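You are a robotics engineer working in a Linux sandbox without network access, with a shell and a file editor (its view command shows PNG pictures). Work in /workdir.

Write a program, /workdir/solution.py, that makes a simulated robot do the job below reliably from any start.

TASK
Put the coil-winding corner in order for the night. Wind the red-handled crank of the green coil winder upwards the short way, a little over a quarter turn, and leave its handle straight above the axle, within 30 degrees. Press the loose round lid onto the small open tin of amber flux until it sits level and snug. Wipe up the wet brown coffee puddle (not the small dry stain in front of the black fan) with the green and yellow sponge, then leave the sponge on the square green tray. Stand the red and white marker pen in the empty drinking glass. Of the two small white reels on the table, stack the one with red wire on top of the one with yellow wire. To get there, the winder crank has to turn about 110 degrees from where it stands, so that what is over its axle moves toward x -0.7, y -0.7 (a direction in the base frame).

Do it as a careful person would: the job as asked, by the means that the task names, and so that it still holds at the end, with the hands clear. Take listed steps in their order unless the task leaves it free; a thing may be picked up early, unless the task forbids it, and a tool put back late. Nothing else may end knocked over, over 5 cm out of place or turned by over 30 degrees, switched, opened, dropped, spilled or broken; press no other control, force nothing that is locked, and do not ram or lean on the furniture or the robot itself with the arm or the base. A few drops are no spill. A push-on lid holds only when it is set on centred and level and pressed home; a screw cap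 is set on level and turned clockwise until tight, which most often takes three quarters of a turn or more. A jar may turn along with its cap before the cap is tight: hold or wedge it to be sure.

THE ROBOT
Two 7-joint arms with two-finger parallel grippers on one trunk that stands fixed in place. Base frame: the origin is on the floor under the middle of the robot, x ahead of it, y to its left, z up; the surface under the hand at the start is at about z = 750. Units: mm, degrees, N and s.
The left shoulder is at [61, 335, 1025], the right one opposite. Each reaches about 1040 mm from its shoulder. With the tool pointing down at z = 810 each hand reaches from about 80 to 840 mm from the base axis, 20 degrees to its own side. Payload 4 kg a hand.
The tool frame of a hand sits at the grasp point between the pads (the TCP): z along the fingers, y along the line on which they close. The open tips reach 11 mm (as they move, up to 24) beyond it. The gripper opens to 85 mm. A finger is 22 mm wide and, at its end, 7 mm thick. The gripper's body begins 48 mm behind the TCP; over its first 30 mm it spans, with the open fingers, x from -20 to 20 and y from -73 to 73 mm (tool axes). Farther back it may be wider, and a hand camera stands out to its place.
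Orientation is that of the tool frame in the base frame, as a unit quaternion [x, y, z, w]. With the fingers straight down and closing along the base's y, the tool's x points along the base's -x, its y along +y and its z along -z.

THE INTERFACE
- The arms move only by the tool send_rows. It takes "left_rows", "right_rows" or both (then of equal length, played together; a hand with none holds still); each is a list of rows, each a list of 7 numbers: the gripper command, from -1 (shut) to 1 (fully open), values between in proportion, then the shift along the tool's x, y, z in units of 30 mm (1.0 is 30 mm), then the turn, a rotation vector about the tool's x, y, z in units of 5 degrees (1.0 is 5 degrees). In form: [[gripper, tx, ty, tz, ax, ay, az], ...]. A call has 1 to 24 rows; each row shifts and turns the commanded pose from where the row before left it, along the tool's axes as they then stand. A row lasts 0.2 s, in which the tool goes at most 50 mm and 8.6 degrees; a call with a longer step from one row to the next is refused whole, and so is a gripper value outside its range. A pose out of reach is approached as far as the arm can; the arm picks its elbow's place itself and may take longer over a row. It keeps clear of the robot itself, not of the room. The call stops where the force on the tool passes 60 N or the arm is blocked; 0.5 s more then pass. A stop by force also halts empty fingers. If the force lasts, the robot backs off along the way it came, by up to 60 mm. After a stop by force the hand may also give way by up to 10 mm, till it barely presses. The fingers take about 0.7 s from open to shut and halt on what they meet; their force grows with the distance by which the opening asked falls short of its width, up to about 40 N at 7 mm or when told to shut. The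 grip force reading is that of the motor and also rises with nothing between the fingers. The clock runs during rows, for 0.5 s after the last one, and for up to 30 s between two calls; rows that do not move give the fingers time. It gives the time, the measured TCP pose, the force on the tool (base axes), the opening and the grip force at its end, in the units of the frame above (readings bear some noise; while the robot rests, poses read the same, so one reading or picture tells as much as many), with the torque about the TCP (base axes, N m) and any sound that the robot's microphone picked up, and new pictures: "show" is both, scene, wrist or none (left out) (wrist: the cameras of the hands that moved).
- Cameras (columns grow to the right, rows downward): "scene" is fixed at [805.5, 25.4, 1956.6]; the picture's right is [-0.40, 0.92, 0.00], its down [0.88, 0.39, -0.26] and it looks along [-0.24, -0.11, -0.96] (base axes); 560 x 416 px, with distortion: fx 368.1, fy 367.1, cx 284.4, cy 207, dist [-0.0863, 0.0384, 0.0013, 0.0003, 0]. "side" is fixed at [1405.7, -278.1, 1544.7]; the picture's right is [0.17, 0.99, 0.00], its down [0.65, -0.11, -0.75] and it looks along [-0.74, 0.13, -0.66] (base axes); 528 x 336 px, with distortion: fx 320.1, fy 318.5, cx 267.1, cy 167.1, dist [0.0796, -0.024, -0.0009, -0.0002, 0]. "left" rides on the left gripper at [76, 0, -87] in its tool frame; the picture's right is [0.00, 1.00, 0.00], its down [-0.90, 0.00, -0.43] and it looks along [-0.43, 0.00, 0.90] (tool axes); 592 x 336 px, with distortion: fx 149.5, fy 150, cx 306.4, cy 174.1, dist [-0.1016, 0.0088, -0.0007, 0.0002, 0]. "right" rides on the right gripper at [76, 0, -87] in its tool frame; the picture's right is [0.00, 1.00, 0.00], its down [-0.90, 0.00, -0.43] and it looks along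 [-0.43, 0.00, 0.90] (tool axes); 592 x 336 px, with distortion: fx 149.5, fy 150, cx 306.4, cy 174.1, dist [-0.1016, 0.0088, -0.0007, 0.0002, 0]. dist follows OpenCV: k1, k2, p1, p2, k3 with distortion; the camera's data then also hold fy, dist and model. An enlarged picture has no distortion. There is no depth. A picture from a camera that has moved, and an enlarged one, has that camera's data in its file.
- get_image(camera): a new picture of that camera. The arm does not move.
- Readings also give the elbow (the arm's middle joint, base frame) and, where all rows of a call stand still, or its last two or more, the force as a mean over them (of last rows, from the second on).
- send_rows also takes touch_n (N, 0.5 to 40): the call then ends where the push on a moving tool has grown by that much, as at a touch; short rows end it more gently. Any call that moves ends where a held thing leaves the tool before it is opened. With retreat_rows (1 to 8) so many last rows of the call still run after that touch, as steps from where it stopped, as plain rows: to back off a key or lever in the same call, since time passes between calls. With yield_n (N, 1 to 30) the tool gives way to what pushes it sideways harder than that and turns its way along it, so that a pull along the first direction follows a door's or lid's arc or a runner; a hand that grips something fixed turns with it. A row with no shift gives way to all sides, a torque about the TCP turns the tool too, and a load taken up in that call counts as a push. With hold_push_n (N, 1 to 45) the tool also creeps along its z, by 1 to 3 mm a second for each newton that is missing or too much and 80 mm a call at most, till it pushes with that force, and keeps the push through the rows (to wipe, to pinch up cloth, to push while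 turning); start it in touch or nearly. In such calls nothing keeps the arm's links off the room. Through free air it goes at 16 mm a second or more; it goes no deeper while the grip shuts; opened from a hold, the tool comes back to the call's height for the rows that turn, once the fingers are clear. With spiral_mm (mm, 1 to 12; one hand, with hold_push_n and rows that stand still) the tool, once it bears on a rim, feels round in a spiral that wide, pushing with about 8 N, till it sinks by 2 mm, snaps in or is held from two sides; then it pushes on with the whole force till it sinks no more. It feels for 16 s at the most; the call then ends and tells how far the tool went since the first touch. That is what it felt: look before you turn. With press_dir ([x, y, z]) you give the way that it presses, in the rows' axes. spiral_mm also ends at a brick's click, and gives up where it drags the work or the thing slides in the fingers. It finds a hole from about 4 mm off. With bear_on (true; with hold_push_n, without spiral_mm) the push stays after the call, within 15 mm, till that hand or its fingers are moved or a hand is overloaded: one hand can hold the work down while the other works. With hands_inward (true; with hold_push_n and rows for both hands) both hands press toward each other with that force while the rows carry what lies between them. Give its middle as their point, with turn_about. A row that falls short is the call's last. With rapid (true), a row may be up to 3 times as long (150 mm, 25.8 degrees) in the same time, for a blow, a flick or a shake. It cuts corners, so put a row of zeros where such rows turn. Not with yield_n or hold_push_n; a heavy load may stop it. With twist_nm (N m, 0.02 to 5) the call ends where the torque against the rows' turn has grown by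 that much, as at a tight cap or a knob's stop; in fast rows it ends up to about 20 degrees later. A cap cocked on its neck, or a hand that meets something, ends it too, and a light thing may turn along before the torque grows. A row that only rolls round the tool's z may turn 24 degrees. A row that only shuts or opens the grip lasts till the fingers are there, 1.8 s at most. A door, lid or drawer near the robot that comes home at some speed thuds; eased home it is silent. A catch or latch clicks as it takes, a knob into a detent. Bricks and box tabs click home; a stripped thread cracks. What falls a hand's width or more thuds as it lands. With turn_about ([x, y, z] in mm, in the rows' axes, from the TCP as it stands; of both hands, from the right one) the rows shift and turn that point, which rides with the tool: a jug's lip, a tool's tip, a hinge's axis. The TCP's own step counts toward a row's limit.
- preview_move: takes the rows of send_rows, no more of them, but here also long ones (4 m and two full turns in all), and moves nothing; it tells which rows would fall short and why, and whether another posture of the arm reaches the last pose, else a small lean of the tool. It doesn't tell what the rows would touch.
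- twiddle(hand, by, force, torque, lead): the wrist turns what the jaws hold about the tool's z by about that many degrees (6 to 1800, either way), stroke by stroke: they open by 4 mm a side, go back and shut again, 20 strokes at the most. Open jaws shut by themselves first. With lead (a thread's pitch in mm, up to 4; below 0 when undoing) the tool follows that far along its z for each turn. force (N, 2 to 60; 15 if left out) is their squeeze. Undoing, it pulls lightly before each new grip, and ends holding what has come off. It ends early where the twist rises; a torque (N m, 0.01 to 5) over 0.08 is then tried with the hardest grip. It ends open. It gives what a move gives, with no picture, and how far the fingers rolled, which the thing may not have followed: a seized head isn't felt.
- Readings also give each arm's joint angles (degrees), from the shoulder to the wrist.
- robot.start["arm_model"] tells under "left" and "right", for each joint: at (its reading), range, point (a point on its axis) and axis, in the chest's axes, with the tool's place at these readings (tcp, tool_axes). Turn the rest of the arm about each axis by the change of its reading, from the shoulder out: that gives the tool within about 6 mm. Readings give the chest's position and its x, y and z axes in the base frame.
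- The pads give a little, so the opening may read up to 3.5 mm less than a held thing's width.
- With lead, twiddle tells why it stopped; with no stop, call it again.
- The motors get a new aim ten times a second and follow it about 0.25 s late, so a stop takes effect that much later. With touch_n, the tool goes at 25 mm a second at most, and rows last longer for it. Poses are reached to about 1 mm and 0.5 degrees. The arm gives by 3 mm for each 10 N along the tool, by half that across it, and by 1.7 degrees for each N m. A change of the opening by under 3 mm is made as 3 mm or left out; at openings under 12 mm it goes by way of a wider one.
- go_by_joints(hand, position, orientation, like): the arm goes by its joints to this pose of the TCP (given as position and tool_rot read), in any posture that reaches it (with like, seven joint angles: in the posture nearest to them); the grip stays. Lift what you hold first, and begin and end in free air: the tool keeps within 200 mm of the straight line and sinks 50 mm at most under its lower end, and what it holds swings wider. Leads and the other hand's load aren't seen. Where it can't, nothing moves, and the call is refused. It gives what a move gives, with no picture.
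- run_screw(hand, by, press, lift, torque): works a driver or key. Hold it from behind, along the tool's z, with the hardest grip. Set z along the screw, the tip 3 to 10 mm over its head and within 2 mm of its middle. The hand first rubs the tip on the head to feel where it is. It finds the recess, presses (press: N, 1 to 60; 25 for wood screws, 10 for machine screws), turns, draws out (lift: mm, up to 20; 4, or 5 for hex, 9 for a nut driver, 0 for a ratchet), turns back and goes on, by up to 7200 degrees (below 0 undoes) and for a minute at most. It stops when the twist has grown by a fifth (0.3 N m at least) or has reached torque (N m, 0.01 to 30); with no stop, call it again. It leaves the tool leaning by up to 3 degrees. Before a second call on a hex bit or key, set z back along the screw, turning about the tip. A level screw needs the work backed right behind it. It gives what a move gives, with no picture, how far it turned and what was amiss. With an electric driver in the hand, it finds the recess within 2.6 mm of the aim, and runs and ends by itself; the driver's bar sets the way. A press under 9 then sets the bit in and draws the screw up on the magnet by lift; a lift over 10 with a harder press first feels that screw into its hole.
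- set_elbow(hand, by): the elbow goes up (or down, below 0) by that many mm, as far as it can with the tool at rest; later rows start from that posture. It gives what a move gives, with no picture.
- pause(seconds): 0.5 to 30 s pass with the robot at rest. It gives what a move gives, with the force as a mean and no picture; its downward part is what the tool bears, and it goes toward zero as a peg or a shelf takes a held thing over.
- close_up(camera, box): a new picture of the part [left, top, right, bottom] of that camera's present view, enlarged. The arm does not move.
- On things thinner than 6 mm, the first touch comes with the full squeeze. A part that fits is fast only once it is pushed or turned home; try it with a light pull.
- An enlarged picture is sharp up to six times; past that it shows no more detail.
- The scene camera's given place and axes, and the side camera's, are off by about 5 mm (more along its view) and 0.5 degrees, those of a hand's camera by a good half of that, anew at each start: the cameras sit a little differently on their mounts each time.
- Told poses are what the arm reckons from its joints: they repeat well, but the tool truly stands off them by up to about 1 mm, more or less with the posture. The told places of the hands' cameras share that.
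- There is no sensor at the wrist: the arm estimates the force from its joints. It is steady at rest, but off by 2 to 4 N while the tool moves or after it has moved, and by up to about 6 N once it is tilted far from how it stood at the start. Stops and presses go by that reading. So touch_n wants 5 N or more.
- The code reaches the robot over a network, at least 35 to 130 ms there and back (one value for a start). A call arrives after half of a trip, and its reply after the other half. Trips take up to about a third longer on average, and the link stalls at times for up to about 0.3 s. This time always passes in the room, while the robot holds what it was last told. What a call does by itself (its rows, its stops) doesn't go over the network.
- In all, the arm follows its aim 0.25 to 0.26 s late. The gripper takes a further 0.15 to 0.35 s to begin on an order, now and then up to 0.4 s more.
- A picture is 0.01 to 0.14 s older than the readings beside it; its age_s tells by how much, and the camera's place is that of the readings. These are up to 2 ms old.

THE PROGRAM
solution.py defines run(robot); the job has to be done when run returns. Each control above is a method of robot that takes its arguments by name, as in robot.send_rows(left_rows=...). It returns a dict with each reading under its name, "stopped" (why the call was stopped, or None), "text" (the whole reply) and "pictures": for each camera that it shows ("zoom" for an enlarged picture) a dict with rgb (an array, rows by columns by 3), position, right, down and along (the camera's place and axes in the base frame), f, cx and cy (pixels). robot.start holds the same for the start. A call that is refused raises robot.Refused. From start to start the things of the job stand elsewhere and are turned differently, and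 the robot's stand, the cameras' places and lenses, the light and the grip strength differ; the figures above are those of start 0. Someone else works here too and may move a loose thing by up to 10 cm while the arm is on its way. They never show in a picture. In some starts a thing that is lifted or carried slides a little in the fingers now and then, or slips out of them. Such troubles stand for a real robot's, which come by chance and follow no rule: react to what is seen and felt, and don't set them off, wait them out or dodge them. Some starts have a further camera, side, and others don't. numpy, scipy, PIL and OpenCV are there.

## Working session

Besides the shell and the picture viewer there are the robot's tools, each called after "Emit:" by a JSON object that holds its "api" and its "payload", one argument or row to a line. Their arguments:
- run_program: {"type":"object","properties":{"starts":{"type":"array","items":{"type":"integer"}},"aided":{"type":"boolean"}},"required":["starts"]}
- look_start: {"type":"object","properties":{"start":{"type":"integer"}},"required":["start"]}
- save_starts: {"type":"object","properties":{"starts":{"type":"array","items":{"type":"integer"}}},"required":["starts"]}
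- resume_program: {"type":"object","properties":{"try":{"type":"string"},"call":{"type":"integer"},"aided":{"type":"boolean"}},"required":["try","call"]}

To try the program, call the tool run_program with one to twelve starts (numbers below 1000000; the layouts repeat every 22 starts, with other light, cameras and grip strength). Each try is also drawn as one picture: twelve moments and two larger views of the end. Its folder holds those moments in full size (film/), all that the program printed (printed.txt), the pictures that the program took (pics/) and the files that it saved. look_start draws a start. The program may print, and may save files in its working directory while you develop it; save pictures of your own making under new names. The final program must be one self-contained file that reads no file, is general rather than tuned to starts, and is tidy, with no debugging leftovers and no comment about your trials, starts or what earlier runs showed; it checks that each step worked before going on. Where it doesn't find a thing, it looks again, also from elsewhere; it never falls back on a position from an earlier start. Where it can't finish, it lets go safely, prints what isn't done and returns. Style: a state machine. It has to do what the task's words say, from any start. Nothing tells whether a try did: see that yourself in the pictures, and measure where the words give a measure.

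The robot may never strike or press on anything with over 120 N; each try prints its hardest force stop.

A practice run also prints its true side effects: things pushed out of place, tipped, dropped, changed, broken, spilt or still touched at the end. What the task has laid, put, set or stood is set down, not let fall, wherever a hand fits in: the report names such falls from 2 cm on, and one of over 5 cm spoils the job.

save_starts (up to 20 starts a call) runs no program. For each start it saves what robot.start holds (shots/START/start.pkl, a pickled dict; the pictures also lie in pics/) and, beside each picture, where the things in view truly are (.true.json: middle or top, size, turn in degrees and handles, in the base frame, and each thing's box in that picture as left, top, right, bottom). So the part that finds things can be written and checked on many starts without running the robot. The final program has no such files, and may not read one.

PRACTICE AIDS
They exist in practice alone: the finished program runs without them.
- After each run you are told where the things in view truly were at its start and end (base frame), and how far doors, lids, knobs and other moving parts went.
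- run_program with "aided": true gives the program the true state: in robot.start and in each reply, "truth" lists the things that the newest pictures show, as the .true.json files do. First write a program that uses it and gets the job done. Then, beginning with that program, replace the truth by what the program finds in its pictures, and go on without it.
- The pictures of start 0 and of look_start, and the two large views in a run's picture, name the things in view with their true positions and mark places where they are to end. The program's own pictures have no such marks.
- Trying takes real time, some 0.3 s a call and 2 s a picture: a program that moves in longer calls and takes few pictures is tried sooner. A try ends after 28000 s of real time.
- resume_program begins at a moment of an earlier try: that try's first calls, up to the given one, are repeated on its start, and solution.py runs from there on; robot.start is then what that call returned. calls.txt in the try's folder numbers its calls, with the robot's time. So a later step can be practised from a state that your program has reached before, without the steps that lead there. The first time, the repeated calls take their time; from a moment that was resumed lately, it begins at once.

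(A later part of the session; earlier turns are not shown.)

```bash
cd /workdir/src; cat 30_things.py
```

```text
# ---------------------------------------------------------------- the things and the room between them

Solid = namedtuple("Solid", "centre R half round")
Grip = namedtuple("Grip", "pose cost")


def block(low, high):
    low, high = np.array(low, float), np.array(high, float)
    return Solid((low + high) / 2, np.eye(3), (high - low) / 2, False)


def drum(centre, radius, length, axis=2):
    return Solid(np.array(centre, float), np.roll(np.eye(3), axis + 1, 0), np.array([radius, radius, length / 2]), True)


def rod(start, end, radius):
    """A drum from one point to another, and a little beyond both."""
    R = Rotation.align_vectors([end - start], [UP])[0].as_matrix()
    return Solid((start + end) / 2, R, np.array([radius, radius, (np.linalg.norm(end - start) + radius) / 2]), True)


def solid_at(pose, solid):
    return solid._replace(centre=pose.p + pose.R @ solid.centre, R=pose.R @ solid.R)


def solid_distance(solid, points):
    local = np.abs((points - solid.centre) @ solid.R)
    if solid.round:
        over = np.stack([np.hypot(local[..., 0], local[..., 1]), local[..., 2]], -1) - solid.half[1:]
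    else:
        over = local - solid.half
    return np.linalg.norm(np.maximum(over, 0), axis=-1) + np.minimum(over.max(-1), 0)


def hidden_by(solids, eye, points, margin=0.0):
    """Which points these solids, grown by a margin, hide from an eye."""
    hidden = np.zeros(points.shape[:-1], bool)
    for solid in solids:
        start, way, half = (points - solid.centre) @ solid.R, (eye - points) @ solid.R + 1e-9, solid.half + margin
        low, high = (-half - start) / way, (half - start) / way
        enter, leave = np.minimum(low, high).max(-1), np.maximum(low, high).min(-1)
        if solid.round:
            a, b, c = ((u * v)[..., :2].sum(-1) for u, v in ((way, way), (way, start), (start, start)))
            root = np.sqrt(np.maximum(b * b - a * (c - half[0] ** 2), 0))
            enter, leave = np.maximum(enter, (-b - root) / a), np.minimum(leave, (-b + root) / a)
        hidden |= np.maximum(enter, 0) < np.minimum(leave, 1)
    return hidden


def solid_points(solid):
    """Points on the edges of a solid, at most some 20 mm apart."""
    x, y, z = (np.linspace(-half, half, int(half / 10) + 2) for half in solid.half)
    if solid.round:
        ring = solid.half[0] * level(np.linspace(0, 360, int(solid.half[0] / 3) + 4, endpoint=False))
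        local = (ring + z[:, None, None] * UP).reshape(-1, 3)
    else:
        local = np.stack(np.meshgrid(x, y, z), -1).reshape(-1, 3)
        local = local[(np.abs(local) > solid.half - 0.01).sum(1) >= 2]
    return solid.centre + local @ solid.R.T


def grip_at(point, R, width, past, cost):
    """The tool's pose when the fingers, shut to `width`, reach `past` mm beyond `point`."""
    return Grip(Pose(np.array(point) + R[:, 2] * (past - fingertip(width)), R), cost)


def low_grip(point, R, width, lowest, cost):
    """A grip that reaches as far past `point` as keeps the fingers' lowest corner at the height `lowest`."""
    droop = 11 * abs(R[2, 0]) + (width / 2 + 9) * abs(R[2, 1])
    return grip_at(point, R, width, (point[2] - droop - lowest) / -R[2, 2], cost)


@dataclass
class Kind:
    """A thing's shape, in a frame at the middle of its foot, and how it is held."""
    solids: list
    width: float = 0.0
    opening: float = 0.0
    squeeze: float = 0.0
    release: float = 0.0
    alike: tuple = tuple(range(0, 360, 15))
    grips: tuple = ()
    sag: float = 0.0

    @cached_property
    def height(self):
        return self.points[:, 2].max()

    @cached_property
    def middle(self):
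        return (self.points.min(0) + self.points.max(0)) / 2

    @cached_property
    def points(self):
        return np.vstack([solid_points(solid) for solid in self.solids])

    def held_at(self, width, force):
        return self.width - 9 < width < self.width + 6 and force > 2


AXLE_HEIGHT, CRANK_RADIUS, HANDLE_OUT, CRANK_AT_FIRST = 95.0, 53.0, 70.0, 110.0
GLASS_FLOOR, TRAY_FLOOR, PEN_LENGTH, PEN_RADIUS = 12.0, 2.0, 135.0, 9.0

REEL = Kind([drum((0, 0, 18), 29, 36)], 58, 72, 44, 72, tuple(range(0, 360, 10)), tuple(
    grip_at((0, 0, 35), attitude(0, pitch), 58, past, (pitch / 35) ** 2 + (24 - past) / 14)
    for pitch in range(-70, 51, 10) for past in (24, 11) if past == 24 or abs(pitch) >= 30))
KINDS = {
    # The winder's frame lies under its axle: x along the base plate, y along the axle toward the crank.
    "winder": Kind([block((-45, -40, 0), (150, 40, 11)), block((-29, -26, 0), (39, 26, 127)),
                    drum((0, -49, AXLE_HEIGHT), 28, 4, 1), drum((0, -93, AXLE_HEIGHT), 28, 4, 1),
                    drum((0, -31, AXLE_HEIGHT), 10, 146, 1),
                    drum((120, -75, 62), 31, 58, 1), drum((120, -70, 62), 11, 88, 1),
                    block((110, -40, 0), (130, -30, 72)), drum((60, -70, 97), 5, 120, 0)], alike=(0,)),
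    "lid": Kind([drum((0, 0, 4.5), 29, 9)], 58, 74, 44, 74, grips=tuple(
        low_grip((0, 0, 6), attitude(0, pitch), 58, 1.2, (pitch / 8) ** 2) for pitch in (0, 8, -8, 16, -16))),
    "tin": Kind([drum((0, 0, 11), 27, 22)]),
    "sponge": Kind([block((-45, -30, 0), (45, 30, 32))], 46, 80, 44, 72, (0, 180), tuple(
        low_grip((x, 0, 22), attitude(0, pitch), 46, 11, (pitch / 18) ** 2 + (x / 12) ** 2)
        for pitch in (0, 12, -12, 24, -24) for x in (0, -16, 16)), sag=6.0),
    "tray": Kind([block((-50, -50, 0), (50, 50, 20))], alike=(0, 90, 180, 270)),
    # The pen is held near its -x end, so that its +x end goes into the glass.
    "pen": Kind([drum((0, 0, PEN_RADIUS), PEN_RADIUS, PEN_LENGTH, 0)], 17, 36, 0, 50, (0, 180), tuple(
        low_grip((-44, 0, PEN_RADIUS), attitude(yaw, pitch, roll), 17, 1.2, (pitch / 45) ** 2 + (roll / 7) ** 2)
        for yaw in (0, 180) for pitch in range(-45, 46, 15) for roll in (0, 7, -7, 14, -14, 20, -20))),
    "glass": Kind([drum((0, 0, 46), 40, 92)]),
    "red reel": REEL,
    "yellow reel": REEL,
}
REELS = ("red reel", "yellow reel")
UPRIGHT, ON_ITS_SIDE = Pose(np.zeros(3), np.eye(3)), Pose(np.array([0.0, 18.0, 29.0]), turn(0, 90.0))
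UPSIDE_DOWN = Pose(np.array([0.0, 0.0, 36.0]), turn(0, 180.0))
HOMES = {"lid": "tin", "sponge": "tray", "pen": "glass", "red reel": "yellow reel"}
# A thing is well placed if its middle is this near its home's axis and between these heights, and it leans no more.
Limits = namedtuple("Limits", "off low high lean")
LIMITS = {"lid": Limits(9, 14, 33, 14), "sponge": Limits(20, 10, 28, 12), "pen": Limits(32, 55, 100, 45),
          "red reel": Limits(9, 46, 62, 9)}


def middle_of(name, pose):
    return pose.p + pose.R @ KINDS[name].middle


def is_round_from_above(name, pose):
    return len(KINDS[name].alike) > 4 and abs(pose.R[2, 2]) > 0.9


def lies_flat(name, pose):
    return abs(placed(pose, KINDS[name].points)[:, 2].min() - TABLE) < 0.8 and np.abs(pose.R[2]).max() > 0.99999


def handle_place(crank):
    """The middle of the crank's handle in the winder's frame; `crank` is its angle from straight up toward +x."""
    angle = np.radians(crank)
    return np.array([CRANK_RADIUS * np.sin(angle), HANDLE_OUT, AXLE_HEIGHT + CRANK_RADIUS * np.cos(angle)])


def crank_angle(winder, handle):
    x, _, z = (handle - winder.p) @ winder.R
    return np.degrees(np.arctan2(x, z - AXLE_HEIGHT))


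def is_wound_up(crank):
    return abs(crank) < 15


def crank_solids(crank):
    about_axle = Pose(AXLE_HEIGHT * UP, turn(1, crank))
    return [solid_at(about_axle, block((-8, 33, -8), (8, 41, CRANK_RADIUS + 8))),
            drum(handle_place(crank), 9, 58, 1)]


class Room:
    """What the hands have to keep clear of: some solids, the clutter on the bench, and the table."""

    def __init__(self, solids, clutter):
        self.solids, self.clutter = solids, clutter

    def distance(self, points):
        nearest = self.clutter.distance(points)
        low, high = points.reshape(-1, 3).min(0), points.reshape(-1, 3).max(0)
        for solid in self.solids:
            if np.linalg.norm(solid.centre - np.clip(solid.centre, low, high)) < np.linalg.norm(solid.half) + 80:
                nearest = np.minimum(nearest, solid_distance(solid, points))
        return nearest

    def hand_gap(self, poses, opening):
        """For each tool pose, the smallest gap around the hand. Only the pads may come close to the table."""
        balls = hand_balls(opening)
        points = placed(poses, balls[:, :3])
        gaps = self.distance(points)
        heights = points[..., 2] - TABLE
        heights[..., :PAD_BALLS][heights[..., :PAD_BALLS] > balls[:PAD_BALLS, 3] - 1] = np.inf
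        gaps = np.minimum(gaps, heights)
        return (gaps - balls[:, 3]).min(-1)

    def load_gap(self, poses, load):
        return self.distance(placed(chained(poses, load.pose), KINDS[load.name].points)).min(-1)

    def travel_gap(self, poses, opening, load):
        """The smallest gap around hand and load, the table included."""
        gaps = np.minimum(self.hand_gap(poses, opening), poses.p[..., 2] - 18 - TABLE)
        if load:
            lowest = placed(chained(poses, load.pose), KINDS[load.name].points)[..., 2].min(-1)
            gaps = np.minimum(gaps, np.minimum(self.load_gap(poses, load), lowest + 5 - TABLE))
        return gaps


class Whereabouts(dict):
    def __missing__(self, name):
        raise Setback(f"the {name} has not been found")


class Bench:
    """What is known about where the things are. A thing that is held or lost has no pose."""

    def __init__(self, shoulders):
        self.poses = Whereabouts()
        self.last_seen, self.dropped = {}, set()
        self.crank = CRANK_AT_FIRST
        self.wet = np.zeros((0, 3))
        self.clutter = Clutter()
        self.arm_bases = [drum(at_height(shoulder, 900), 60, 360) for shoulder in shoulders]

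    def forget(self, name):
        self.last_seen[name] = middle_of(name, self.poses.pop(name))

    def note_slip(self, slip):
        self.last_seen[slip.name] = slip.place
        self.dropped.add(slip.name)

    def is_over_home(self, name):
        return (name in self.poses and HOMES.get(name) in self.poses
                and apart(middle_of(name, self.poses[name]), self.poses[HOMES[name]].p) < 42)

    def is_home(self, name):
        if not self.is_over_home(name):
            return False
        pose, limits = self.poses[name], LIMITS[name]
        middle = middle_of(name, pose)
        lean = np.degrees(np.arccos(min(abs(pose.R[2, 0 if name == "pen" else 2]), 1.0)))
        return (apart(middle, self.poses[HOMES[name]].p) < limits.off and limits.low < middle[2] - TABLE < limits.high
                and lean < limits.lean)

    def is_other_reel(self, name, pose):
        """Whether a reel in this pose would stand where the other one is known to be."""
        others = [self.poses[other] for other in REELS if other != name and other in self.poses]
        return name in REELS and any(np.linalg.norm(middle_of(name, pose) - middle_of(name, other)) < 24 for other in others)

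    def solids(self, name):
        own = KINDS[name].solids + (crank_solids(self.crank) if name == "winder" else [])
        return [solid_at(self.poses[name], solid) for solid in own]

    def landmarks(self, name):
        """The points of a thing that a camera should see."""
        if name == "winder":
            return solid_points(self.solids(name)[-1])
        points = placed(self.poses[name], KINDS[name].points)
        return points[points[:, 2] > points[:, 2].max() - 8]

    def room(self, *without):
        solids = [solid for name in self.poses if name not in without for solid in self.solids(name)]
        return Room(solids + self.arm_bases, self.clutter)
```

```bash
cd /workdir/src; cat 40_plans.py
```

```text
# ---------------------------------------------------------------- plans

@dataclass
class Visit:
    """A working pose, with the ways (offsets from it, outward) for the empty and for the loaded hand."""
    hand: Hand
    goal: Pose
    load: Load
    empty_way: np.ndarray
    loaded_way: np.ndarray
    posture: np.ndarray
    cost: float

    def way_out(self, loaded):
        return [shifted(self.goal, offset) for offset in (self.loaded_way if loaded else self.empty_way)]

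    def way_in(self, loaded):
        return self.way_out(loaded)[::-1] + [self.goal]

    def short_of_goal(self, loaded, by):
        """The way in, ending this far before the goal or at its last corner."""
        *way, corner, _ = self.way_in(loaded)
        last_leg = corner.p - self.goal.p
        return way + [corner, shifted(self.goal, last_leg * min(1.0, by / np.linalg.norm(last_leg)))]


def tightness(gap):
    """The cost of a gap: none if it is wide, and rising steeply as it closes."""
    return np.where(gap > -1, (np.maximum(20 - gap, 0) / 11) ** 2 + np.maximum(5 - gap, 0) * 1.5, np.inf)


def filled_in(way, step=14.0):
    corners = np.vstack([np.zeros(3), way])
    return np.vstack([np.linspace(a, b, int(np.linalg.norm(b - a) / step) + 2) for a, b in zip(corners, corners[1:])])


def ways_out(R, rise, loaded, sideways):
    """Ways to leave a working pose, with their costs. Open fingers can only slide along the thing between them."""
    ways = [([rise * UP], 0.0 if loaded else 0.3)]
    if not loaded or sideways:
        ways.append(([-rise * R[:, 2]], 0.3 if loaded else 0.0))
    if sideways:
        along_pads = heading(R[:, 1]) + 90
        for angle in (range(0, 360, 45) if loaded else (0, 180)):
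            for length in (62, 105):
                out = length * level(along_pads + angle) + 7 * UP
                ways.append(([7 * UP, out, out + (rise - 7) * UP], length / 80))
    return [(np.array(way), cost) for way, cost in ways]


class Stop:
    """A place where a thing is taken or left: the poses that it may have there, and what is in the way."""

    def __init__(self, name, poses, hand_room, load_room, rise, sideways=False, opening=None):
        self.name, self.kind, self.poses = name, KINDS[name], poses
        self.hand_room, self.load_room = hand_room, load_room
        self.rise, self.sideways = rise, sideways
        self.opening = opening or self.kind.opening

    def rough_costs(self, hand, grip):
        """The tool poses for this grip, with costs that leave out the ways in and out."""
        goals = chained(self.poses, grip)
        costs = hand.linkage.best_postures([goals])[1]
        fit = np.isfinite(costs)
        if fit.any():
            costs[fit] += tightness(self.hand_room.hand_gap(among(goals, fit), self.opening))
        return goals, costs

    def best_visit(self, hand, grip, start=None):
        goals, costs = self.rough_costs(hand, grip)
        best = None
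        for i in costs.argsort():
            if not costs[i] < (best.cost if best else np.inf):
                break
            visit = self.visit(hand, among(goals, i), Load(self.name, inverted(grip)), start)
            if np.isfinite(visit.cost) and (best is None or visit.cost < best.cost):
                best = visit
        return best

    def visit(self, hand, goal, load, start):
        empty_way, empty_cost = self.best_way(hand, goal, None)
        loaded_way, loaded_cost = self.best_way(hand, goal, load)
        stations = [stacked([shifted(goal, offset)]) for offset in (empty_way[-1], 0, loaded_way[-1])]
        (posture,), (strain,) = hand.linkage.best_postures(stations)
        cost = strain + empty_cost + loaded_cost / 2 + hand.effort(posture, start)
        return Visit(hand, goal, load, empty_way, loaded_way, posture, cost)

    def corrected(self, visit, load):
        """The same visit, after a small change in where the thing lies or in how it is held."""
        goals = chained(self.poses, inverted(load.pose))
        nearest = np.einsum("nij,ij->n", goals.R, visit.goal.R).argmax()
        return replace(visit, goal=among(goals, nearest), load=load)

    def best_way(self, hand, goal, load):
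        ways = ways_out(goal.R, self.rise if load else 90.0, bool(load), self.sideways)
        ends = stacked([shifted(goal, way[-1]) for way, _ in ways])
        costs = hand.linkage.best_postures([ends])[1] / 4
        for i, (way, cost) in enumerate(ways):
            if np.isfinite(costs[i]):
                poses = Pose(goal.p + filled_in([*way, way[-1] + 90 * UP]), goal.R)
                gap = self.hand_room.hand_gap(poses, self.kind.width if load else self.opening).min()
                if load:
                    # A load may stand close to its neighbours, as long as its way leads away from them.
                    gaps, gone = self.load_room.load_gap(poses, load), np.linalg.norm(poses.p - goal.p, axis=1)
                    gap = min(gap, (gaps + np.maximum(8 - gaps[0] - 0.1 * gone, 0)).min())
                costs[i] += cost + tightness(gap)
        return ways[costs.argmin()][0], costs.min()


def plan_transfer(hands, source, target, on_the_way=()):
    """Chooses the hand and the grip that suit both ends, and the stops between. Returns the visit that takes the thing."""
    options = []
    for hand in hands:
        for grip in source.kind.grips:
            bound = grip.cost + source.rough_costs(hand, grip.pose)[1].min()
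            if np.isfinite(bound):
                extra = sum(min(stop.rough_costs(hand, grip.pose)[1].min(), 15.0) for stop in on_the_way)
                options.append((bound + extra + target.rough_costs(hand, grip.pose)[1].min(), hand, grip, extra))
    best, best_cost = None, np.inf
    for bound, hand, grip, extra in sorted(options, key=lambda option: option[0]):
        if not bound < best_cost:
            break
        take = source.best_visit(hand, grip.pose)
        leave = take and target.best_visit(hand, grip.pose, take.posture)
        if leave:
            cost = grip.cost + extra + take.cost + leave.cost
            if cost < best_cost:
                best, best_cost = take, cost
    return best


def turned_alike(name, pose):
    """All poses in which the thing would lie there just the same."""
    turns = turn(2, np.array(KINDS[name].alike, float))
    return Pose(np.tile(pose.p, (len(turns), 1)), pose.R @ turns)


def in_tray(bench, poses):
    """A stop for the sponge. The fingers fit between it and the tray's wall if they are only a little open."""
    room = bench.room("sponge", "tray")
    return Stop("sponge", poses, room, room, 45.0, opening=KINDS["sponge"].release)


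def source_stop(bench, name):
    room, pose = bench.room(name), bench.poses[name]
    poses = turned_alike(name, pose)
    if name == "sponge" and bench.is_over_home(name):
        return in_tray(bench, poses)
    if name in REELS and not is_round_from_above(name, pose):
        # Either flange of a lying reel may become its top.
        poses = Pose(*map(np.concatenate, zip(poses, turned_alike(name, chained(pose, UPSIDE_DOWN)))))
    return Stop(name, poses, room, room, 24.0, sideways=True)


def home_poses(bench, name):
    """The poses in which the job wants this thing."""
    home = HOMES[name]
    on_home = Pose((TRAY_FLOOR if name == "sponge" else KINDS[home].height) * UP, np.eye(3))
    if name == "pen":
        on_home = Pose(np.array([-PEN_RADIUS, 0, GLASS_FLOOR + PEN_LENGTH / 2]), turn(1, 90.0))
    return chained(turned_alike(home, bench.poses[home]), on_home)


def home_stop(bench, name):
    poses, load_room = home_poses(bench, name), bench.room(name, HOMES[name])
    if name == "sponge":
        return in_tray(bench, poses)
    if name == "pen":
        return Stop(name, poses, bench.room(name), load_room, 105.0, opening=KINDS[name].release)
    return Stop(name, poses, load_room, load_room, 22.0, sideways=name == "red reel")


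def wiping_stops(bench):
    """The sponge on the far and on the near side of the wet places."""
    room, turns = bench.room("sponge"), turn(2, np.arange(0.0, 360.0, 30.0))
    rim = bench.wet[[bench.wet[:, 0].argmin(), bench.wet[:, 0].argmax()]] if len(bench.wet) else []
    return [Stop("sponge", Pose(np.tile(place, (len(turns), 1)), turns), room, room, 24.0, opening=46.0) for place in rim]


def free_stop(bench, name, near, rest):
    """Places for setting a thing down for a while: well clear of all else, and between things that stand on the table."""
    room = bench.room(name)
    known = np.array([pose.p for pose in bench.poses.values()] + [bench.last_seen[name]] * 2)
    spots = np.array([at_height(a + k * (b - a), TABLE) for a, b in combinations(known, 2) for k in (0, 0.3, 0.5, 0.7, 1)])
    reach = np.hypot(*KINDS[name].points[:, :2].T).max()
    gaps = np.min([room.distance(spots + z * UP) for z in (15, 60, 110)], 0) - reach
    if len(bench.wet):
        gaps = np.minimum(gaps, np.linalg.norm(spots[:, None] - bench.wet, axis=-1).min(1) - reach)
    costs = np.maximum(45 - gaps, 0) / 10 + np.linalg.norm(spots - near, axis=1) / 200
    turns = turn(2, np.arange(0.0, 360.0, 30.0))
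    poses = stacked([chained(Pose(spot, R), rest) for spot in spots[costs.argsort()[:6]] for R in turns])
    return Stop(name, poses, room, room, 30.0)


def handle_grip(bench, grip, crank):
    """The tool's pose when it holds the crank's handle at this angle; the hand keeps its attitude all the way."""
    return chained(bench.poses["winder"], shifted(grip, handle_place(crank)))


def crank_arc(bench, grip, step):
    """The way to the top, and a little beyond it, as the handle lags behind the fingers."""
    angles = np.linspace(bench.crank, -4.0 * np.sign(bench.crank), int(abs(bench.crank) / step) + 2)
    return [handle_grip(bench, grip, angle) for angle in angles]


CRANK_OPENING = 45.0


def plan_crank(hands, bench):
    """Chooses the hand and its grip on the handle. Returns them with the posture to arrive in, or None."""
    room = Room(bench.room("winder").solids + [solid_at(bench.poses["winder"], s) for s in KINDS["winder"].solids],
                bench.clutter)
    options = []
    for yaw, pitch, roll in product((-90, 90), (0, 12, -12, 24, -24), range(-45, 46, 15)):
        R = turn(1, roll) @ attitude(yaw, pitch)
        grip = grip_at((0, 4, 0), R, 18, 11, (pitch / 15) ** 2 + (roll / 25) ** 2 + (yaw > 0))
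        arc = crank_arc(bench, grip.pose, 25.0)
        way = [drawn_back(arc[0], 90)] + arc + [drawn_back(arc[-1], 70)]
        cost = grip.cost + tightness(room.hand_gap(stacked(way), CRANK_OPENING).min())
        for hand in hands:
            (posture,), (strain,) = hand.linkage.best_postures([stacked([pose]) for pose in way])
            options.append((cost + strain + hand.effort(posture), hand, grip.pose, posture))
    cost, *plan = min(options, key=lambda option: option[0])
    return plan if np.isfinite(cost) else None


Stroke = namedtuple("Stroke", "start end posture missed")


def plan_stroke(hand, bench, wet):
    """The straight stroke of the held sponge, across its length, that best passes over the wet places, or None."""
    room, grip = bench.room("sponge"), inverted(hand.load.pose)
    middle = at_height(wet.mean(0), TABLE)
    across = np.arange(-120.0, 121.0, 8.0)
    best, best_worth = None, -np.inf
    for R in turn(2, np.arange(0.0, 360.0, 15.0)):
        x, y, _ = ((wet - middle) @ R).T
        if not np.isfinite(hand.easiest(stacked([chained(Pose(middle, R), grip)]))[1][0]):
            continue
        for lane in np.arange(-50.0, 51.0, 10.0):
            under = np.clip((45 - np.abs(x - lane)) / 12, 0, 1)
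            if not under.any():
                continue
            spots = across[(across > y[under > 0].min() - 42) & (across < y[under > 0].max() + 42)]
            poses = chained(Pose(middle + lane * R[:, 0] + spots[:, None] * R[:, 1], R), grip)
            free = room.travel_gap(shifted(poses, 20 * UP), hand.width, None) > 8
            runs, count = ndimage.label(free & (room.load_gap(poses, hand.load) > 7))
            for run in (np.flatnonzero(runs == k + 1) for k in range(count)):
                rubbed = np.minimum(spots[run[-1]], y + 30) - np.maximum(spots[run[0]], y - 30)
                wiped = under * np.clip(rubbed / 40, 0, 1)
                worth = 10 * wiped.mean() + 0.02 * np.min(45 - np.abs(x - lane)).clip(0, 25)
                if wiped.max() > 0.2 and worth > best_worth:
                    ends = [Pose(poses.p[i], poses.R) for i in (run[0], run[-1])]
                    stations = [stacked([pose]) for pose in (shifted(ends[0], 60 * UP), *ends)]
                    (posture,), (strain,) = hand.linkage.best_postures(stations)
                    worth -= 0.3 * strain + 0.6 * hand.effort(posture)
                    if worth > best_worth:
                        best, best_worth = Stroke(*ends, posture, wet[wiped < 0.8]), worth
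    return best


CAMERA_MOUNT = np.array([76.0, 0.0, -87.0])
# Where a thing that is looked at may be, in the tool frame.
VIEW_SPOTS = np.array([(x, y, z) for z in (55, 90, 130, 180, 240)
                       for x, y in ((0, 0), (35, 0), (70, 0), (100, 0), (-40, 0), (-40, 110), (-40, -110))], float)
Vantage = namedtuple("Vantage", "hand pose posture")


def plan_hover(hands, bench, place):
    """The easiest way for one of these hands to be at a place, pointing down, or None."""
    poses = Pose(np.tile(place, (24, 1)), attitude(np.arange(0.0, 360.0, 15.0)))
    best, best_cost = None, np.inf
    for hand in hands:
        postures, costs = hand.easiest(poses)
        costs += tightness(bench.room().travel_gap(poses, hand.width, hand.load))
        if costs.min() < best_cost:
            best, best_cost = Vantage(hand, among(poses, costs.argmin()), postures[costs.argmin()]), costs.min()
    return best


def hidden_by_balls(balls, eye, points):
    """Which points these balls (x, y, z, radius) hide from an eye."""
    length = np.linalg.norm(points - eye, axis=-1, keepdims=True)
    rays, centres = (points - eye) / length, balls[:, :3] - eye
    along = rays @ centres.T
    nearest = np.clip(along, 0, length)
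    return ((centres ** 2).sum(1) + nearest * (nearest - 2 * along) < balls[:, 3] ** 2).any(-1)


def hidden_by_hand(eye, points, opening, load):
    """Which points (tool frame) the fingers, or what they hold, hide from the hand's camera at `eye`."""
    balls = hand_balls(opening) + [0, 0, 0, 1]
    held = [solid_at(load.pose, solid) for solid in KINDS[load.name].solids] if load else []
    return hidden_by_balls(balls[balls[:, 2] > -80], eye, points) | hidden_by(held, eye, points, 2.0)


def plan_view(hands, bench, name, points, attitudes=None, least_slant=0.0):
    """A pose from which a hand's camera has a close and free view of these points of a thing, not too aslant."""
    if attitudes is None:
        attitudes = np.array([attitude(yaw, pitch) for pitch in (0, 20, -20, 40) for yaw in range(0, 360, 30)])
    options = []
    for hand in hands:
        carried = [hand.load.name] if hand.load else []
        room, blinds = bench.room(*carried), bench.room(name, *carried).solids
        for spot in VIEW_SPOTS:
            poses = Pose(points.mean(0) - attitudes @ spot, attitudes)
            postures, costs = hand.easiest(poses)
            costs += (spot[2] / 35 if hand.load else abs(spot[2] - 90) / 80) + np.hypot(*spot[:2]) / 100 + 3 * (1 + attitudes[:, 2, 2])
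            slant = np.degrees(np.arccos((attitudes @ (CAMERA_MOUNT - spot))[:, 2] / np.linalg.norm(CAMERA_MOUNT - spot)))
            costs += np.abs(slant - slant.clip(least_slant, 48.0)) / 5
            options += [(costs[i], hand, among(poses, i), postures[i], room, blinds) for i in np.flatnonzero(np.isfinite(costs))]
    best, best_cost = None, np.inf
    for cost, hand, pose, posture, room, blinds in sorted(options, key=lambda option: option[0]):
        if cost >= best_cost:
            break
        way_down = shifted(pose, np.arange(0.0, 150.0, 15.0)[:, None] * UP)
        cost += tightness(room.travel_gap(way_down, hand.width, hand.load).min() - (5 if hand.load else 15))
        hidden = hidden_by_hand(CAMERA_MOUNT, (points - pose.p) @ pose.R, hand.width, hand.load)
        cost += 12 * np.mean(hidden | hidden_by(blinds, pose.p + pose.R @ CAMERA_MOUNT, points))
        if cost < best_cost:
            best, best_cost = Vantage(hand, pose, posture), cost
    if best is None:
        raise Setback(f"no camera gets a view of the {name}")
    return best
```

```bash
cd /workdir/src; cat 45_pictures.py 48_looks.py
```

```text
# ---------------------------------------------------------------- pictures

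# A pixel's tones are the logarithms of red over green, of blue over green and of its brightness, less the table's.
# A colour is one or more boxes of tones.
COLOURS = {
    "wood": [((-0.06, 0.12), (-0.14, 0.05), (-0.7, 0.3)), ((-0.25, 0.12), (-0.14, 0.1), (0.08, 0.45))],
    "white": [((-0.3, -0.07), (0.0, 0.3), (-0.6, 1.0))],
    "red": [((0.25, 2.0), (-0.1, 0.35), (-2.0, 0.0))],
    "yellow": [((-0.25, 0.12), (-2.0, -0.3), (-1.6, 0.2))],
    "amber": [((0.08, 0.45), (-1.4, -0.28), (-0.75, 0.0))],
    "coffee": [((0.2, 0.55), (-0.75, -0.22), (-1.4, -0.45))],
    "green": [((-1.2, -0.42), (-0.4, 0.15), (-1.7, -0.1))],
    "olive": [((-0.42, -0.17), (-0.25, 0.08), (-1.5, -0.1))],
    "black": [((-0.35, 0.1), (-0.1, 0.35), (-4.0, -1.0))],
}
COLOURS["green or yellow"] = COLOURS["green"] + COLOURS["yellow"]
COLOURS["red or yellow"] = COLOURS["red"] + COLOURS["yellow"]
COLOURS["red or white"] = COLOURS["red"] + COLOURS["white"]


def tones_of(rgb):
    red, green, blue = np.log(rgb.astype(np.float32) + 8).transpose(2, 0, 1)
    return np.dstack([red - green, blue - green, (red + green + blue) / 3])


def table_tones(rgb):
    """The tones of the light wood in a picture."""
    tones = tones_of(rgb).reshape(-1, 3)
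    woody = ((tones > [0.04, -0.35, 4.4]) & (tones < [0.32, -0.07, 9.0])).all(1) & (rgb.max(-1).ravel() < 254)
    wood = tones[woody] if woody.any() else tones
    return np.median(wood[wood[:, 2] >= np.median(wood[:, 2]) - 0.1], 0)


def stitched(views):
    """One view out of several parts of the same picture. Gaps are a blue that nothing is taken for."""
    focal = views[0].focal
    corners = np.array([(corner - view.centre) * focal / view.focal for view in views for corner in (0, view.size)])
    centre, size = -corners.min(0), np.ptp(corners, axis=0).astype(int)
    tones = np.tile(np.float32([0, 1, 0]), (size[1], size[0], 1))
    for view in views:
        scale = focal / view.focal
        warp = np.column_stack([scale * np.eye(2), centre - scale * view.centre])
        cv2.warpAffine(view.tones, warp, size, tones, cv2.INTER_LINEAR, cv2.BORDER_TRANSPARENT)
    return View(tones, views[0].camera, focal, centre)


def blurred(image, sigma):
    return cv2.GaussianBlur(image, (0, 0), sigma)


class View:
    """A picture without distortion, as tones, and the pose of the camera that took it."""

    def __init__(self, tones, camera, focal, centre):
        self.tones, self.camera, self.focal, self.centre = tones, camera, focal, np.array(centre)
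        self.size = np.array(tones.shape[1::-1])
        self.maps = {}

    def pixels(self, points):
        local = (points - self.camera.p) @ self.camera.R
        return self.centre + self.focal * local[..., :2] / np.maximum(local[..., 2:], 1.0)

    def shows(self, points):
        pixels = self.pixels(points)
        return ((pixels > 1) & (pixels < self.size - 2)).all(-1)

    def pixel_size(self, place):
        return max((place - self.camera.p) @ self.camera.R[:, 2], 20.0) / self.focal

    def around(self, points):
        """The part of the view that holds these points."""
        pixels = self.pixels(points).reshape(-1, 2)
        low = np.clip(pixels.min(0), 0, self.size - 8).astype(int)
        high = np.clip(pixels.max(0), low + 8, self.size).astype(int)
        return View(self.tones[low[1]:high[1], low[0]:high[0]], self.camera, self.focal, self.centre - low)

    def read(self, image, points):
        """What an image of this view holds at a table of points; zero outside it."""
        return cv2.remap(image, self.pixels(points).astype(np.float32), None, cv2.INTER_LINEAR)

    @cached_property
    def edges(self):
        """Thin lines along all edges, as complex numbers of a size up to one, at twice the angle of their normals."""
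        smooth = blurred(self.tones * np.float32([2.0, 2.0, 1.0]), 0.9)
        slope = (cv2.Sobel(smooth, -1, 1, 0) + 1j * cv2.Sobel(smooth, -1, 0, 1)) / 8
        doubled = (slope ** 2).sum(-1)
        root = 2000 * np.sqrt(doubled)
        thin = cv2.Canny(root.real.astype(np.int16), root.imag.astype(np.int16), 16, 16, L2gradient=True) > 0
        return (thin * doubled / (np.abs(doubled) + 0.028 ** 2)).astype(np.complex64)

    def edges_within(self, sigma):
        """The edges widened to this many pixels, as an image of two channels."""
        if sigma not in self.maps:
            wide = 2.8 * sigma * blurred(np.dstack([self.edges.real, self.edges.imag]), sigma)
            self.maps[sigma] = wide / np.maximum(np.linalg.norm(wide, axis=-1, keepdims=True), 1)
        return self.maps[sigma]

    def colour(self, name, pixel_size=1.0):
        """How well each pixel matches a colour, from 0 to 1. White may also be told apart as printed or blank."""
        if name not in self.maps:
            if name in ("printed", "blank"):
                printed = np.clip(blurred(np.abs(self.edges), 3.0 / pixel_size) / pixel_size * 14 - 0.3, 0, 1)
                whitish = np.clip(3 * blurred(self.colour("white"), 3.0 / pixel_size), 0, 1)
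                self.maps[name] = whitish * printed if name == "printed" else self.colour("white") * (1 - printed)
            else:
                smooth, soft = blurred(self.tones, 0.8), np.float32([0.05, 0.05, 0.2])
                inside = [np.minimum(smooth - low, high - smooth) / soft for low, high in np.float32(COLOURS[name]).swapaxes(1, 2)]
                self.maps[name] = np.clip(np.max(np.min(inside, -1), 0) + 0.5, 0, 1)
        return self.maps[name]

    def bare_table(self):
        """The pixels in wide stretches of wood. Pale things have wood-coloured patches too, but edges enclose those."""
        square = np.ones((3, 3), np.uint8)
        wood = cv2.morphologyEx(self.colour("wood"), cv2.MORPH_CLOSE, square) > 0.6
        stretches, _ = ndimage.label(ndimage.binary_erosion(wood & (np.abs(self.edges) < 0.85), square))
        wide = np.bincount(stretches.ravel()) * ((self.camera.p[2] - TABLE) / self.focal) ** 2 > 600
        return np.float32(wood & ndimage.binary_dilation(wide[stretches] & (stretches > 0), square, 2))


# ---------------------------------------------------------------- matching shapes to pictures

Part = namedtuple("Part", "solid colour outlined", defaults=(None, True))
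AXES = np.vstack([np.eye(3), -np.eye(3)])


@dataclass
class Match:
    """A pose, the shares of the edges and faces that a view bears out there, and the share that was in sight."""
    pose: Pose
    outline: float = 0.0
    colour: float = 0.0
    share: float = 0.0

    @property
    def worth(self):
        return (2 * self.outline + self.colour) / 3


NO_MATCH = Match(None)


def spread(half, step):
    """Evenly spread places along a length, clear of its ends."""
    count = max(int(2 * half / step), 1)
    return (np.arange(count) + 0.5) * 2 * half / count - half


def edge_points(solid, eye):
    """Points on the edges of a solid and on its outline as an eye sees it, and the directions of these lines."""
    lines = []
    if solid.round:
        radius, _, half = solid.half
        out = level(spread(180, 230 / radius))
        lines += [(radius * out + z * UP, np.cross(UP, out)) for z in {-half, half}]
        eye = (eye - solid.centre) @ solid.R
        if half > 3 and np.hypot(*eye[:2]) > radius:
            for side in level(heading(eye) + np.degrees(np.arccos(radius / np.hypot(*eye[:2]))) * np.array([-1, 1])):
                lines.append((radius * side + spread(half, 4.0)[:, None] * UP, UP))
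    else:
        for along, signs in product(np.eye(3), product((-1, 1), repeat=3)):
            if along @ (signs * solid.half) > 0:
                lines.append((solid.half * signs * (1 - along) + spread(along @ solid.half, 4.0)[:, None] * along, along))
    points, directions = (np.vstack(column) for column in zip(*(np.broadcast_arrays(*line) for line in lines)))
    return solid.centre + points @ solid.R.T, directions @ solid.R.T


def face_points(solid, eye):
    """Points on those faces of a solid that are well turned toward an eye."""
    faces = []
    for axis, sign in product([2] if solid.round else range(3), (-1, 1)):
        grid = [[sign * half] if k == axis else spread(half, 7.0) for k, half in enumerate(solid.half)]
        points = np.array(list(product(*grid)))
        inside = np.hypot(*points[:, :2].T) < (solid.half[0] - 1.5 if solid.round else np.inf)
        faces.append((points[inside], sign * np.eye(3)[axis]))
    if solid.round and solid.half[2] > 2:
        out = level(spread(180, min(400 / solid.half[0], 24)))
        faces += [(solid.half[0] * out + z * UP, out) for z in spread(solid.half[2], 7.0)]
    points, normals = (np.vstack(column) for column in zip(*(np.broadcast_arrays(*face) for face in faces)))
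    rays = (eye - solid.centre) @ solid.R - points
    return solid.centre + points[(rays * normals).sum(1) > 0.4 * np.linalg.norm(rays, axis=1)] @ solid.R.T


class Sketch:
    """What an eye sees of a shape in about this pose: points on its edges and on its faces, in the shape's frame.

    `in_sight` tells which points of the room nothing else hides.
    """

    def __init__(self, parts, pose, eye, in_sight=None):
        eye = (eye - pose.p) @ pose.R
        bodies = [part.solid for part in parts if part.solid.half.min() > 0.4]
        counts = []

        def seen(points):
            facing = ~hidden_by(bodies, eye, points, -0.3)
            free = facing & in_sight(placed(pose, points)) if in_sight else facing
            counts.append((free.sum(), facing.sum()))
            return free

        points, directions = (np.vstack(column) for column in zip(*(edge_points(part.solid, eye) for part in parts if part.outlined)))
        keep = seen(points)
        self.edges, self.directions = points[keep], directions[keep]
        self.share = counts[0][0] / max(counts[0][1], 1)
        self.faces = []
        for solid, colour, _ in parts:
            points = face_points(solid, eye) if colour else []
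            if len(points) and (keep := seen(points)).any():
                self.faces.append((colour, points[keep]))

    def thinned(self, count):
        """Keeps about so many of the points on the edges, and as many of those on the faces."""
        step = len(self.edges) // count + 1
        self.edges, self.directions = self.edges[::step], self.directions[::step]
        step = sum(len(points) for _, points in self.faces) // count + 1
        self.faces = [(colour, points[::step]) for colour, points in self.faces]
        return self

    def scores(self, view, poses, blur):
        """For each of n poses, the share of the edges that the view shows, and that of the faces in their colours."""
        pixel_size = view.pixel_size(poses.p.mean(0))
        points = placed(poses, self.edges)
        way = view.pixels(placed(poses, self.edges + self.directions)) - view.pixels(points)
        x, y = way[..., 0], way[..., 1]
        found = view.read(view.edges_within(max(round(float(blur / pixel_size), 1), 0.9)), points)
        outline = (found[..., 0] * (y * y - x * x) - found[..., 1] * 2 * x * y) / (x * x + y * y + 1e-6)
        colours = [view.read(view.colour(name, pixel_size), placed(poses, spots)) for name, spots in self.faces]
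        return outline.mean(1), np.hstack(colours).mean(1) if colours else outline.mean(1)


def outline_points(parts):
    return np.vstack([solid_points(part.solid) for part in parts])


def fit(view, parts, start, spans, in_sight=None, pivot=None):
    """Moves a shape from a start to where it best matches the view.

    `spans` tell how far it may be off along and about the axes of `pivot`, by default those of the room.
    """
    pivot = pivot or Pose(start.p, np.eye(3))
    spans, carried = np.array(spans, float), chained(inverted(pivot), start)
    corners = outline_points(parts)
    play = max(spans[:3].max(), np.radians(spans[3:].max()) * np.linalg.norm(corners, axis=1).max())
    view = view.around((placed(start, corners)[:, None] + (1.5 * play + 8) * AXES))

    def poses(moves):
        return chained(pivot, chained(Pose(moves[..., :3], Rotation.from_rotvec(moves[..., 3:], degrees=True).as_matrix()), carried))

    random, count = np.random.default_rng(0), 70 * np.count_nonzero(spans)
    move, scatter = np.zeros(6), np.diag((0.6 * spans) ** 2)
    for stage, blur in enumerate(np.geomspace(max(0.25 * play, 0.5), 0.45, 9)):
        if stage % 4 == 0:
            sketch = Sketch(parts, poses(move), view.camera.p, lambda points: view.shows(points) & (in_sight(points) if in_sight else True))
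            if len(sketch.edges) < 8:
                return NO_MATCH
        moves = random.multivariate_normal(move, scatter, count, method="eigh")
        outline, colour = sketch.scores(view, poses(moves), blur)
        worth = outline + 0.5 * colour - 0.02 * ((moves / (spans + 1e-6)) ** 2).sum(1)
        best = moves[worth.argsort()[-count // 10:]]
        move, scatter = best.mean(0), 1.7 * np.cov(best.T) + 0.05 * scatter
    (outline,), (colour,) = sketch.scores(view, poses(move[None]), 0.7)
    return Match(poses(move), outline, colour, sketch.share)


def best_fit(view, parts, starts, spans, in_sight, pivot=None):
    """The best of the fits from those starts that match best as they stand."""
    def promise(start):
        sketch = Sketch(parts, start, view.camera.p, lambda points: view.shows(points) & in_sight(points))
        return sum(sketch.scores(view, stacked([start]), 4.0))[0] if len(sketch.edges) >= 8 else 0.0

    matches = [fit(view, parts, start, spans, in_sight, pivot) for start in sorted(starts, key=promise)[-6:]]
    return max(matches, key=lambda match: match.worth * (match.share > 0.25))


def disc(radius, z):
    return drum((0, 0, z), radius, 0)


def pad_look(opening):
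    """The two finger pads, in the tool frame."""
    tip = fingertip(opening)
    return [Part(block((-10, y, tip - 37), (11.4, y + 6.5, tip))) for y in (-opening / 2 - 6.5, opening / 2)]


REEL_LOOK = [Part(drum((0, 0, 1.2), 29, 2.4)), Part(drum((0, 0, 34.8), 29, 2.4)), Part(drum((0, 0, 18), 22.5, 31), "red or yellow"),
             Part(disc(29, 36.05), "blank", False), Part(disc(29, -0.05), "blank", False)]
WIRE = (22.7 * level(np.arange(0.0, 360.0, 8.0)) + np.arange(5.0, 32.0, 2.0)[:, None, None] * UP).reshape(-1, 3)
# How the things look, in the frames of KINDS. Those that others may be mistaken for come first.
LOOKS = {
    "winder": [Part(block((-45, -40, 0), (150, 40, 10)), "olive"), Part(block((-26, -23, 10), (36, 23, 122)), "olive"),
               Part(drum((0, -49, AXLE_HEIGHT), 27.5, 3, 1), "black"), Part(drum((0, -93, AXLE_HEIGHT), 27.5, 3, 1), "black"),
               Part(drum((120, -75, 62), 30, 56, 1), None, False)],
    "tray": [Part(block((-50, -50, 0), (50, 50, 2)), "green", False)] + [
        Part(solid_at(Pose(np.zeros(3), turn(2, yaw)), block((48, -50, 0), (50, 50, 20))), "green") for yaw in (0, 90, 180, 270)],
    "sponge": [Part(block((-46.5, -31.5, 0), (46.5, 31.5, 32)), "green or yellow")],
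    "tin": [Part(drum((0, 0, 11), 27, 22)), Part(disc(25.2, 22.05)), Part(disc(18, 22.05), "amber", False)],
    "lid": [Part(drum((0, 0, 4.3), 28.6, 8.6)), Part(disc(24.1, 9)), Part(disc(16, 9), "printed", False)],
    "pen": [Part(drum((0, 0, PEN_RADIUS), 8.4, PEN_LENGTH, 0))] + [
        Part(drum((x, 0, PEN_RADIUS), 8.4, length, 0), colour, False)
        for x, length, colour in ((-64, 7, "red"), (-38, 42, "red or white"), (0, 30, "white"), (38, 42, "red or white"), (64, 7, "red"))],
    "glass": [Part(disc(39.6, 92)), Part(disc(37.8, 92))],
    "red reel": REEL_LOOK,
    "yellow reel": REEL_LOOK,
}
# The fingers pinch the sponge's sides in, so only its ends keep their shape.
HELD_LOOKS = LOOKS | {"sponge": [Part(block((-46.5, -23, 0), (46.5, 23, 32)), "green or yellow", False)] + [
    Part(block((x, -21, z), (x, 21, z))) for x in (-46.5, 46.5) for z in (0, 24, 32)]}


def resting_poses(name):
    """The ways in which a thing may rest on the table, with its middle over the origin."""
    step = 9 if name in ("winder", "pen") else 15
    poses = [Pose(np.zeros(3), turn(2, yaw)) for yaw in range(0, 360 // len(KINDS[name].alike), step)]
    if name in REELS:
        poses += [chained(Pose(np.zeros(3), turn(2, yaw)), ON_ITS_SIDE) for yaw in range(0, 180, 15)]
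    return poses


def tumbled_poses(name, pose, eye):
    """Poses that look much like this flat one from an eye: leaning on something, or lying on top of it."""
    kind, middle = KINDS[name], middle_of(name, pose)
    leans = [(lean * level(side), 0) for lean in (12, 24, 36) for side in range(0, 360, 45)]
    poses = []
    for lean, height in leans + [(np.zeros(3), height) for height in (10, 20, 32, 45, 60, 75, 92)]:
        R = Rotation.from_rotvec(lean, degrees=True).as_matrix() @ pose.R
        z = TABLE + height - ((kind.points - kind.middle) @ R[2]).min()
        poses.append(Pose(middle + (eye - middle) * (z - middle[2]) / (eye[2] - middle[2]) - R @ kind.middle, R))
    return poses


def search(view, name, spots, allowed, in_sight):
    """Matches for a thing on the table, at the allowed spots of a grid, the best first."""
    parts, candidates = LOOKS[name], []
    allowed = allowed & view.shows(spots)
    if not allowed.any():
        return []
    view = view.around(spots[allowed][:, None] + 110 * AXES)
    pixel_size = view.pixel_size(spots[allowed].mean(0))
    for rest in resting_poses(name):
        sketch = Sketch(parts, rest, 3000 * UP).thinned(50)
        likely = allowed.copy()
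        for colour in dict(sketch.faces):
            middles = [placed(rest, points).mean(0) for other, points in sketch.faces if other == colour]
            shown = np.max([view.read(view.colour(colour, pixel_size), spots + middle) for middle in middles], 0)
            likely &= ndimage.maximum_filter(shown, 3) > 0.5
        places = spots[likely]
        if len(places):
            outline, colour = sketch.scores(view, shifted(rest, places), 4.5)
            worth = outline + colour
            for _ in range(4):
                best = worth.argmax()
                candidates.append((worth[best], places[best], rest))
                worth[np.linalg.norm(places - places[best], axis=1) < 35] = -1.0
    matches, tried = [], []
    for _, place, rest in sorted(candidates, key=lambda candidate: -candidate[0]):
        if len(tried) < 7 and not any(apart(place, other) < 30 and rest.p[2] == height for other, height in tried):
            tried.append((place, rest.p[2]))
            matches.append(fit(view, parts, shifted(rest, place), (10, 10, 0, 0, 0, 12), in_sight))
    return sorted((match for match in matches if match.share > 0.33), key=lambda match: -match.worth)


def find_puddle(view, spots, allowed):
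    """The spots of a grid that lie in the largest smooth patch of coffee, if it is large enough for a puddle."""
    patches, count = ndimage.label(allowed & (view.read(view.colour("coffee"), spots) > 0.5))
    sizes = np.bincount(patches.ravel()) * np.linalg.norm(spots[0, 1] - spots[0, 0]) ** 2
    tones, best, best_worth = view.read(view.tones, spots), spots[:0, 0], 0.0
    for patch in np.flatnonzero(sizes[1:] > 2400) + 1:
        inside = patches == patch
        _, blue, brightness = tones[ndimage.binary_fill_holes(inside)].T
        worth = sizes[patch] / (0.05 + np.ptp(np.percentile(brightness, [15, 70])))
        if np.median(blue) < -0.33 and worth > best_worth:
            best, best_worth = spots[inside], worth
    return best


def shows_long_edges(view, pose, in_sight):
    """Whether both long edges of the sponge's top show. The bare tray has edges for all of its sides but one."""
    sketches = [Sketch([Part(block((-40, y, 32), (40, y, 32)))], pose, view.camera.p, in_sight) for y in (-31.5, 31.5)]
    return all(sketch.scores(view, stacked([pose]), 1.5)[0] > 0.4 for sketch in sketches if len(sketch.edges) > 4)


def redness(view, pose, in_sight):
    """The share of a reel's wire that shows red, less the share that shows yellow."""
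    points = placed(pose, WIRE)
    seen = in_sight(points) & ~hidden_by([solid_at(pose, part.solid) for part in REEL_LOOK], view.camera.p, points)
    return np.mean(seen * (view.read(view.colour("red"), points[None]) - view.read(view.colour("yellow"), points[None])))


def handle_look(crank):
    return [Part(drum(handle_place(crank), 8.8, 57, 1), "red")]


def find_crank(view, winder, expected):
    """The angle at which the view shows the crank's handle, or None."""
    angles = np.arange(-180.0, 180.0, 1.5)
    poses = chained(winder, Pose(np.array([handle_place(angle) for angle in angles]) - handle_place(expected), np.eye(3)))
    outline, colour = Sketch(handle_look(expected), winder, view.camera.p).scores(view, poses, 1.2)
    worth = (outline + colour) / 2
    best = (worth - np.abs(wrap(angles - expected)) / 600).argmax()
    return angles[best] if worth[best] > 0.45 else None
```

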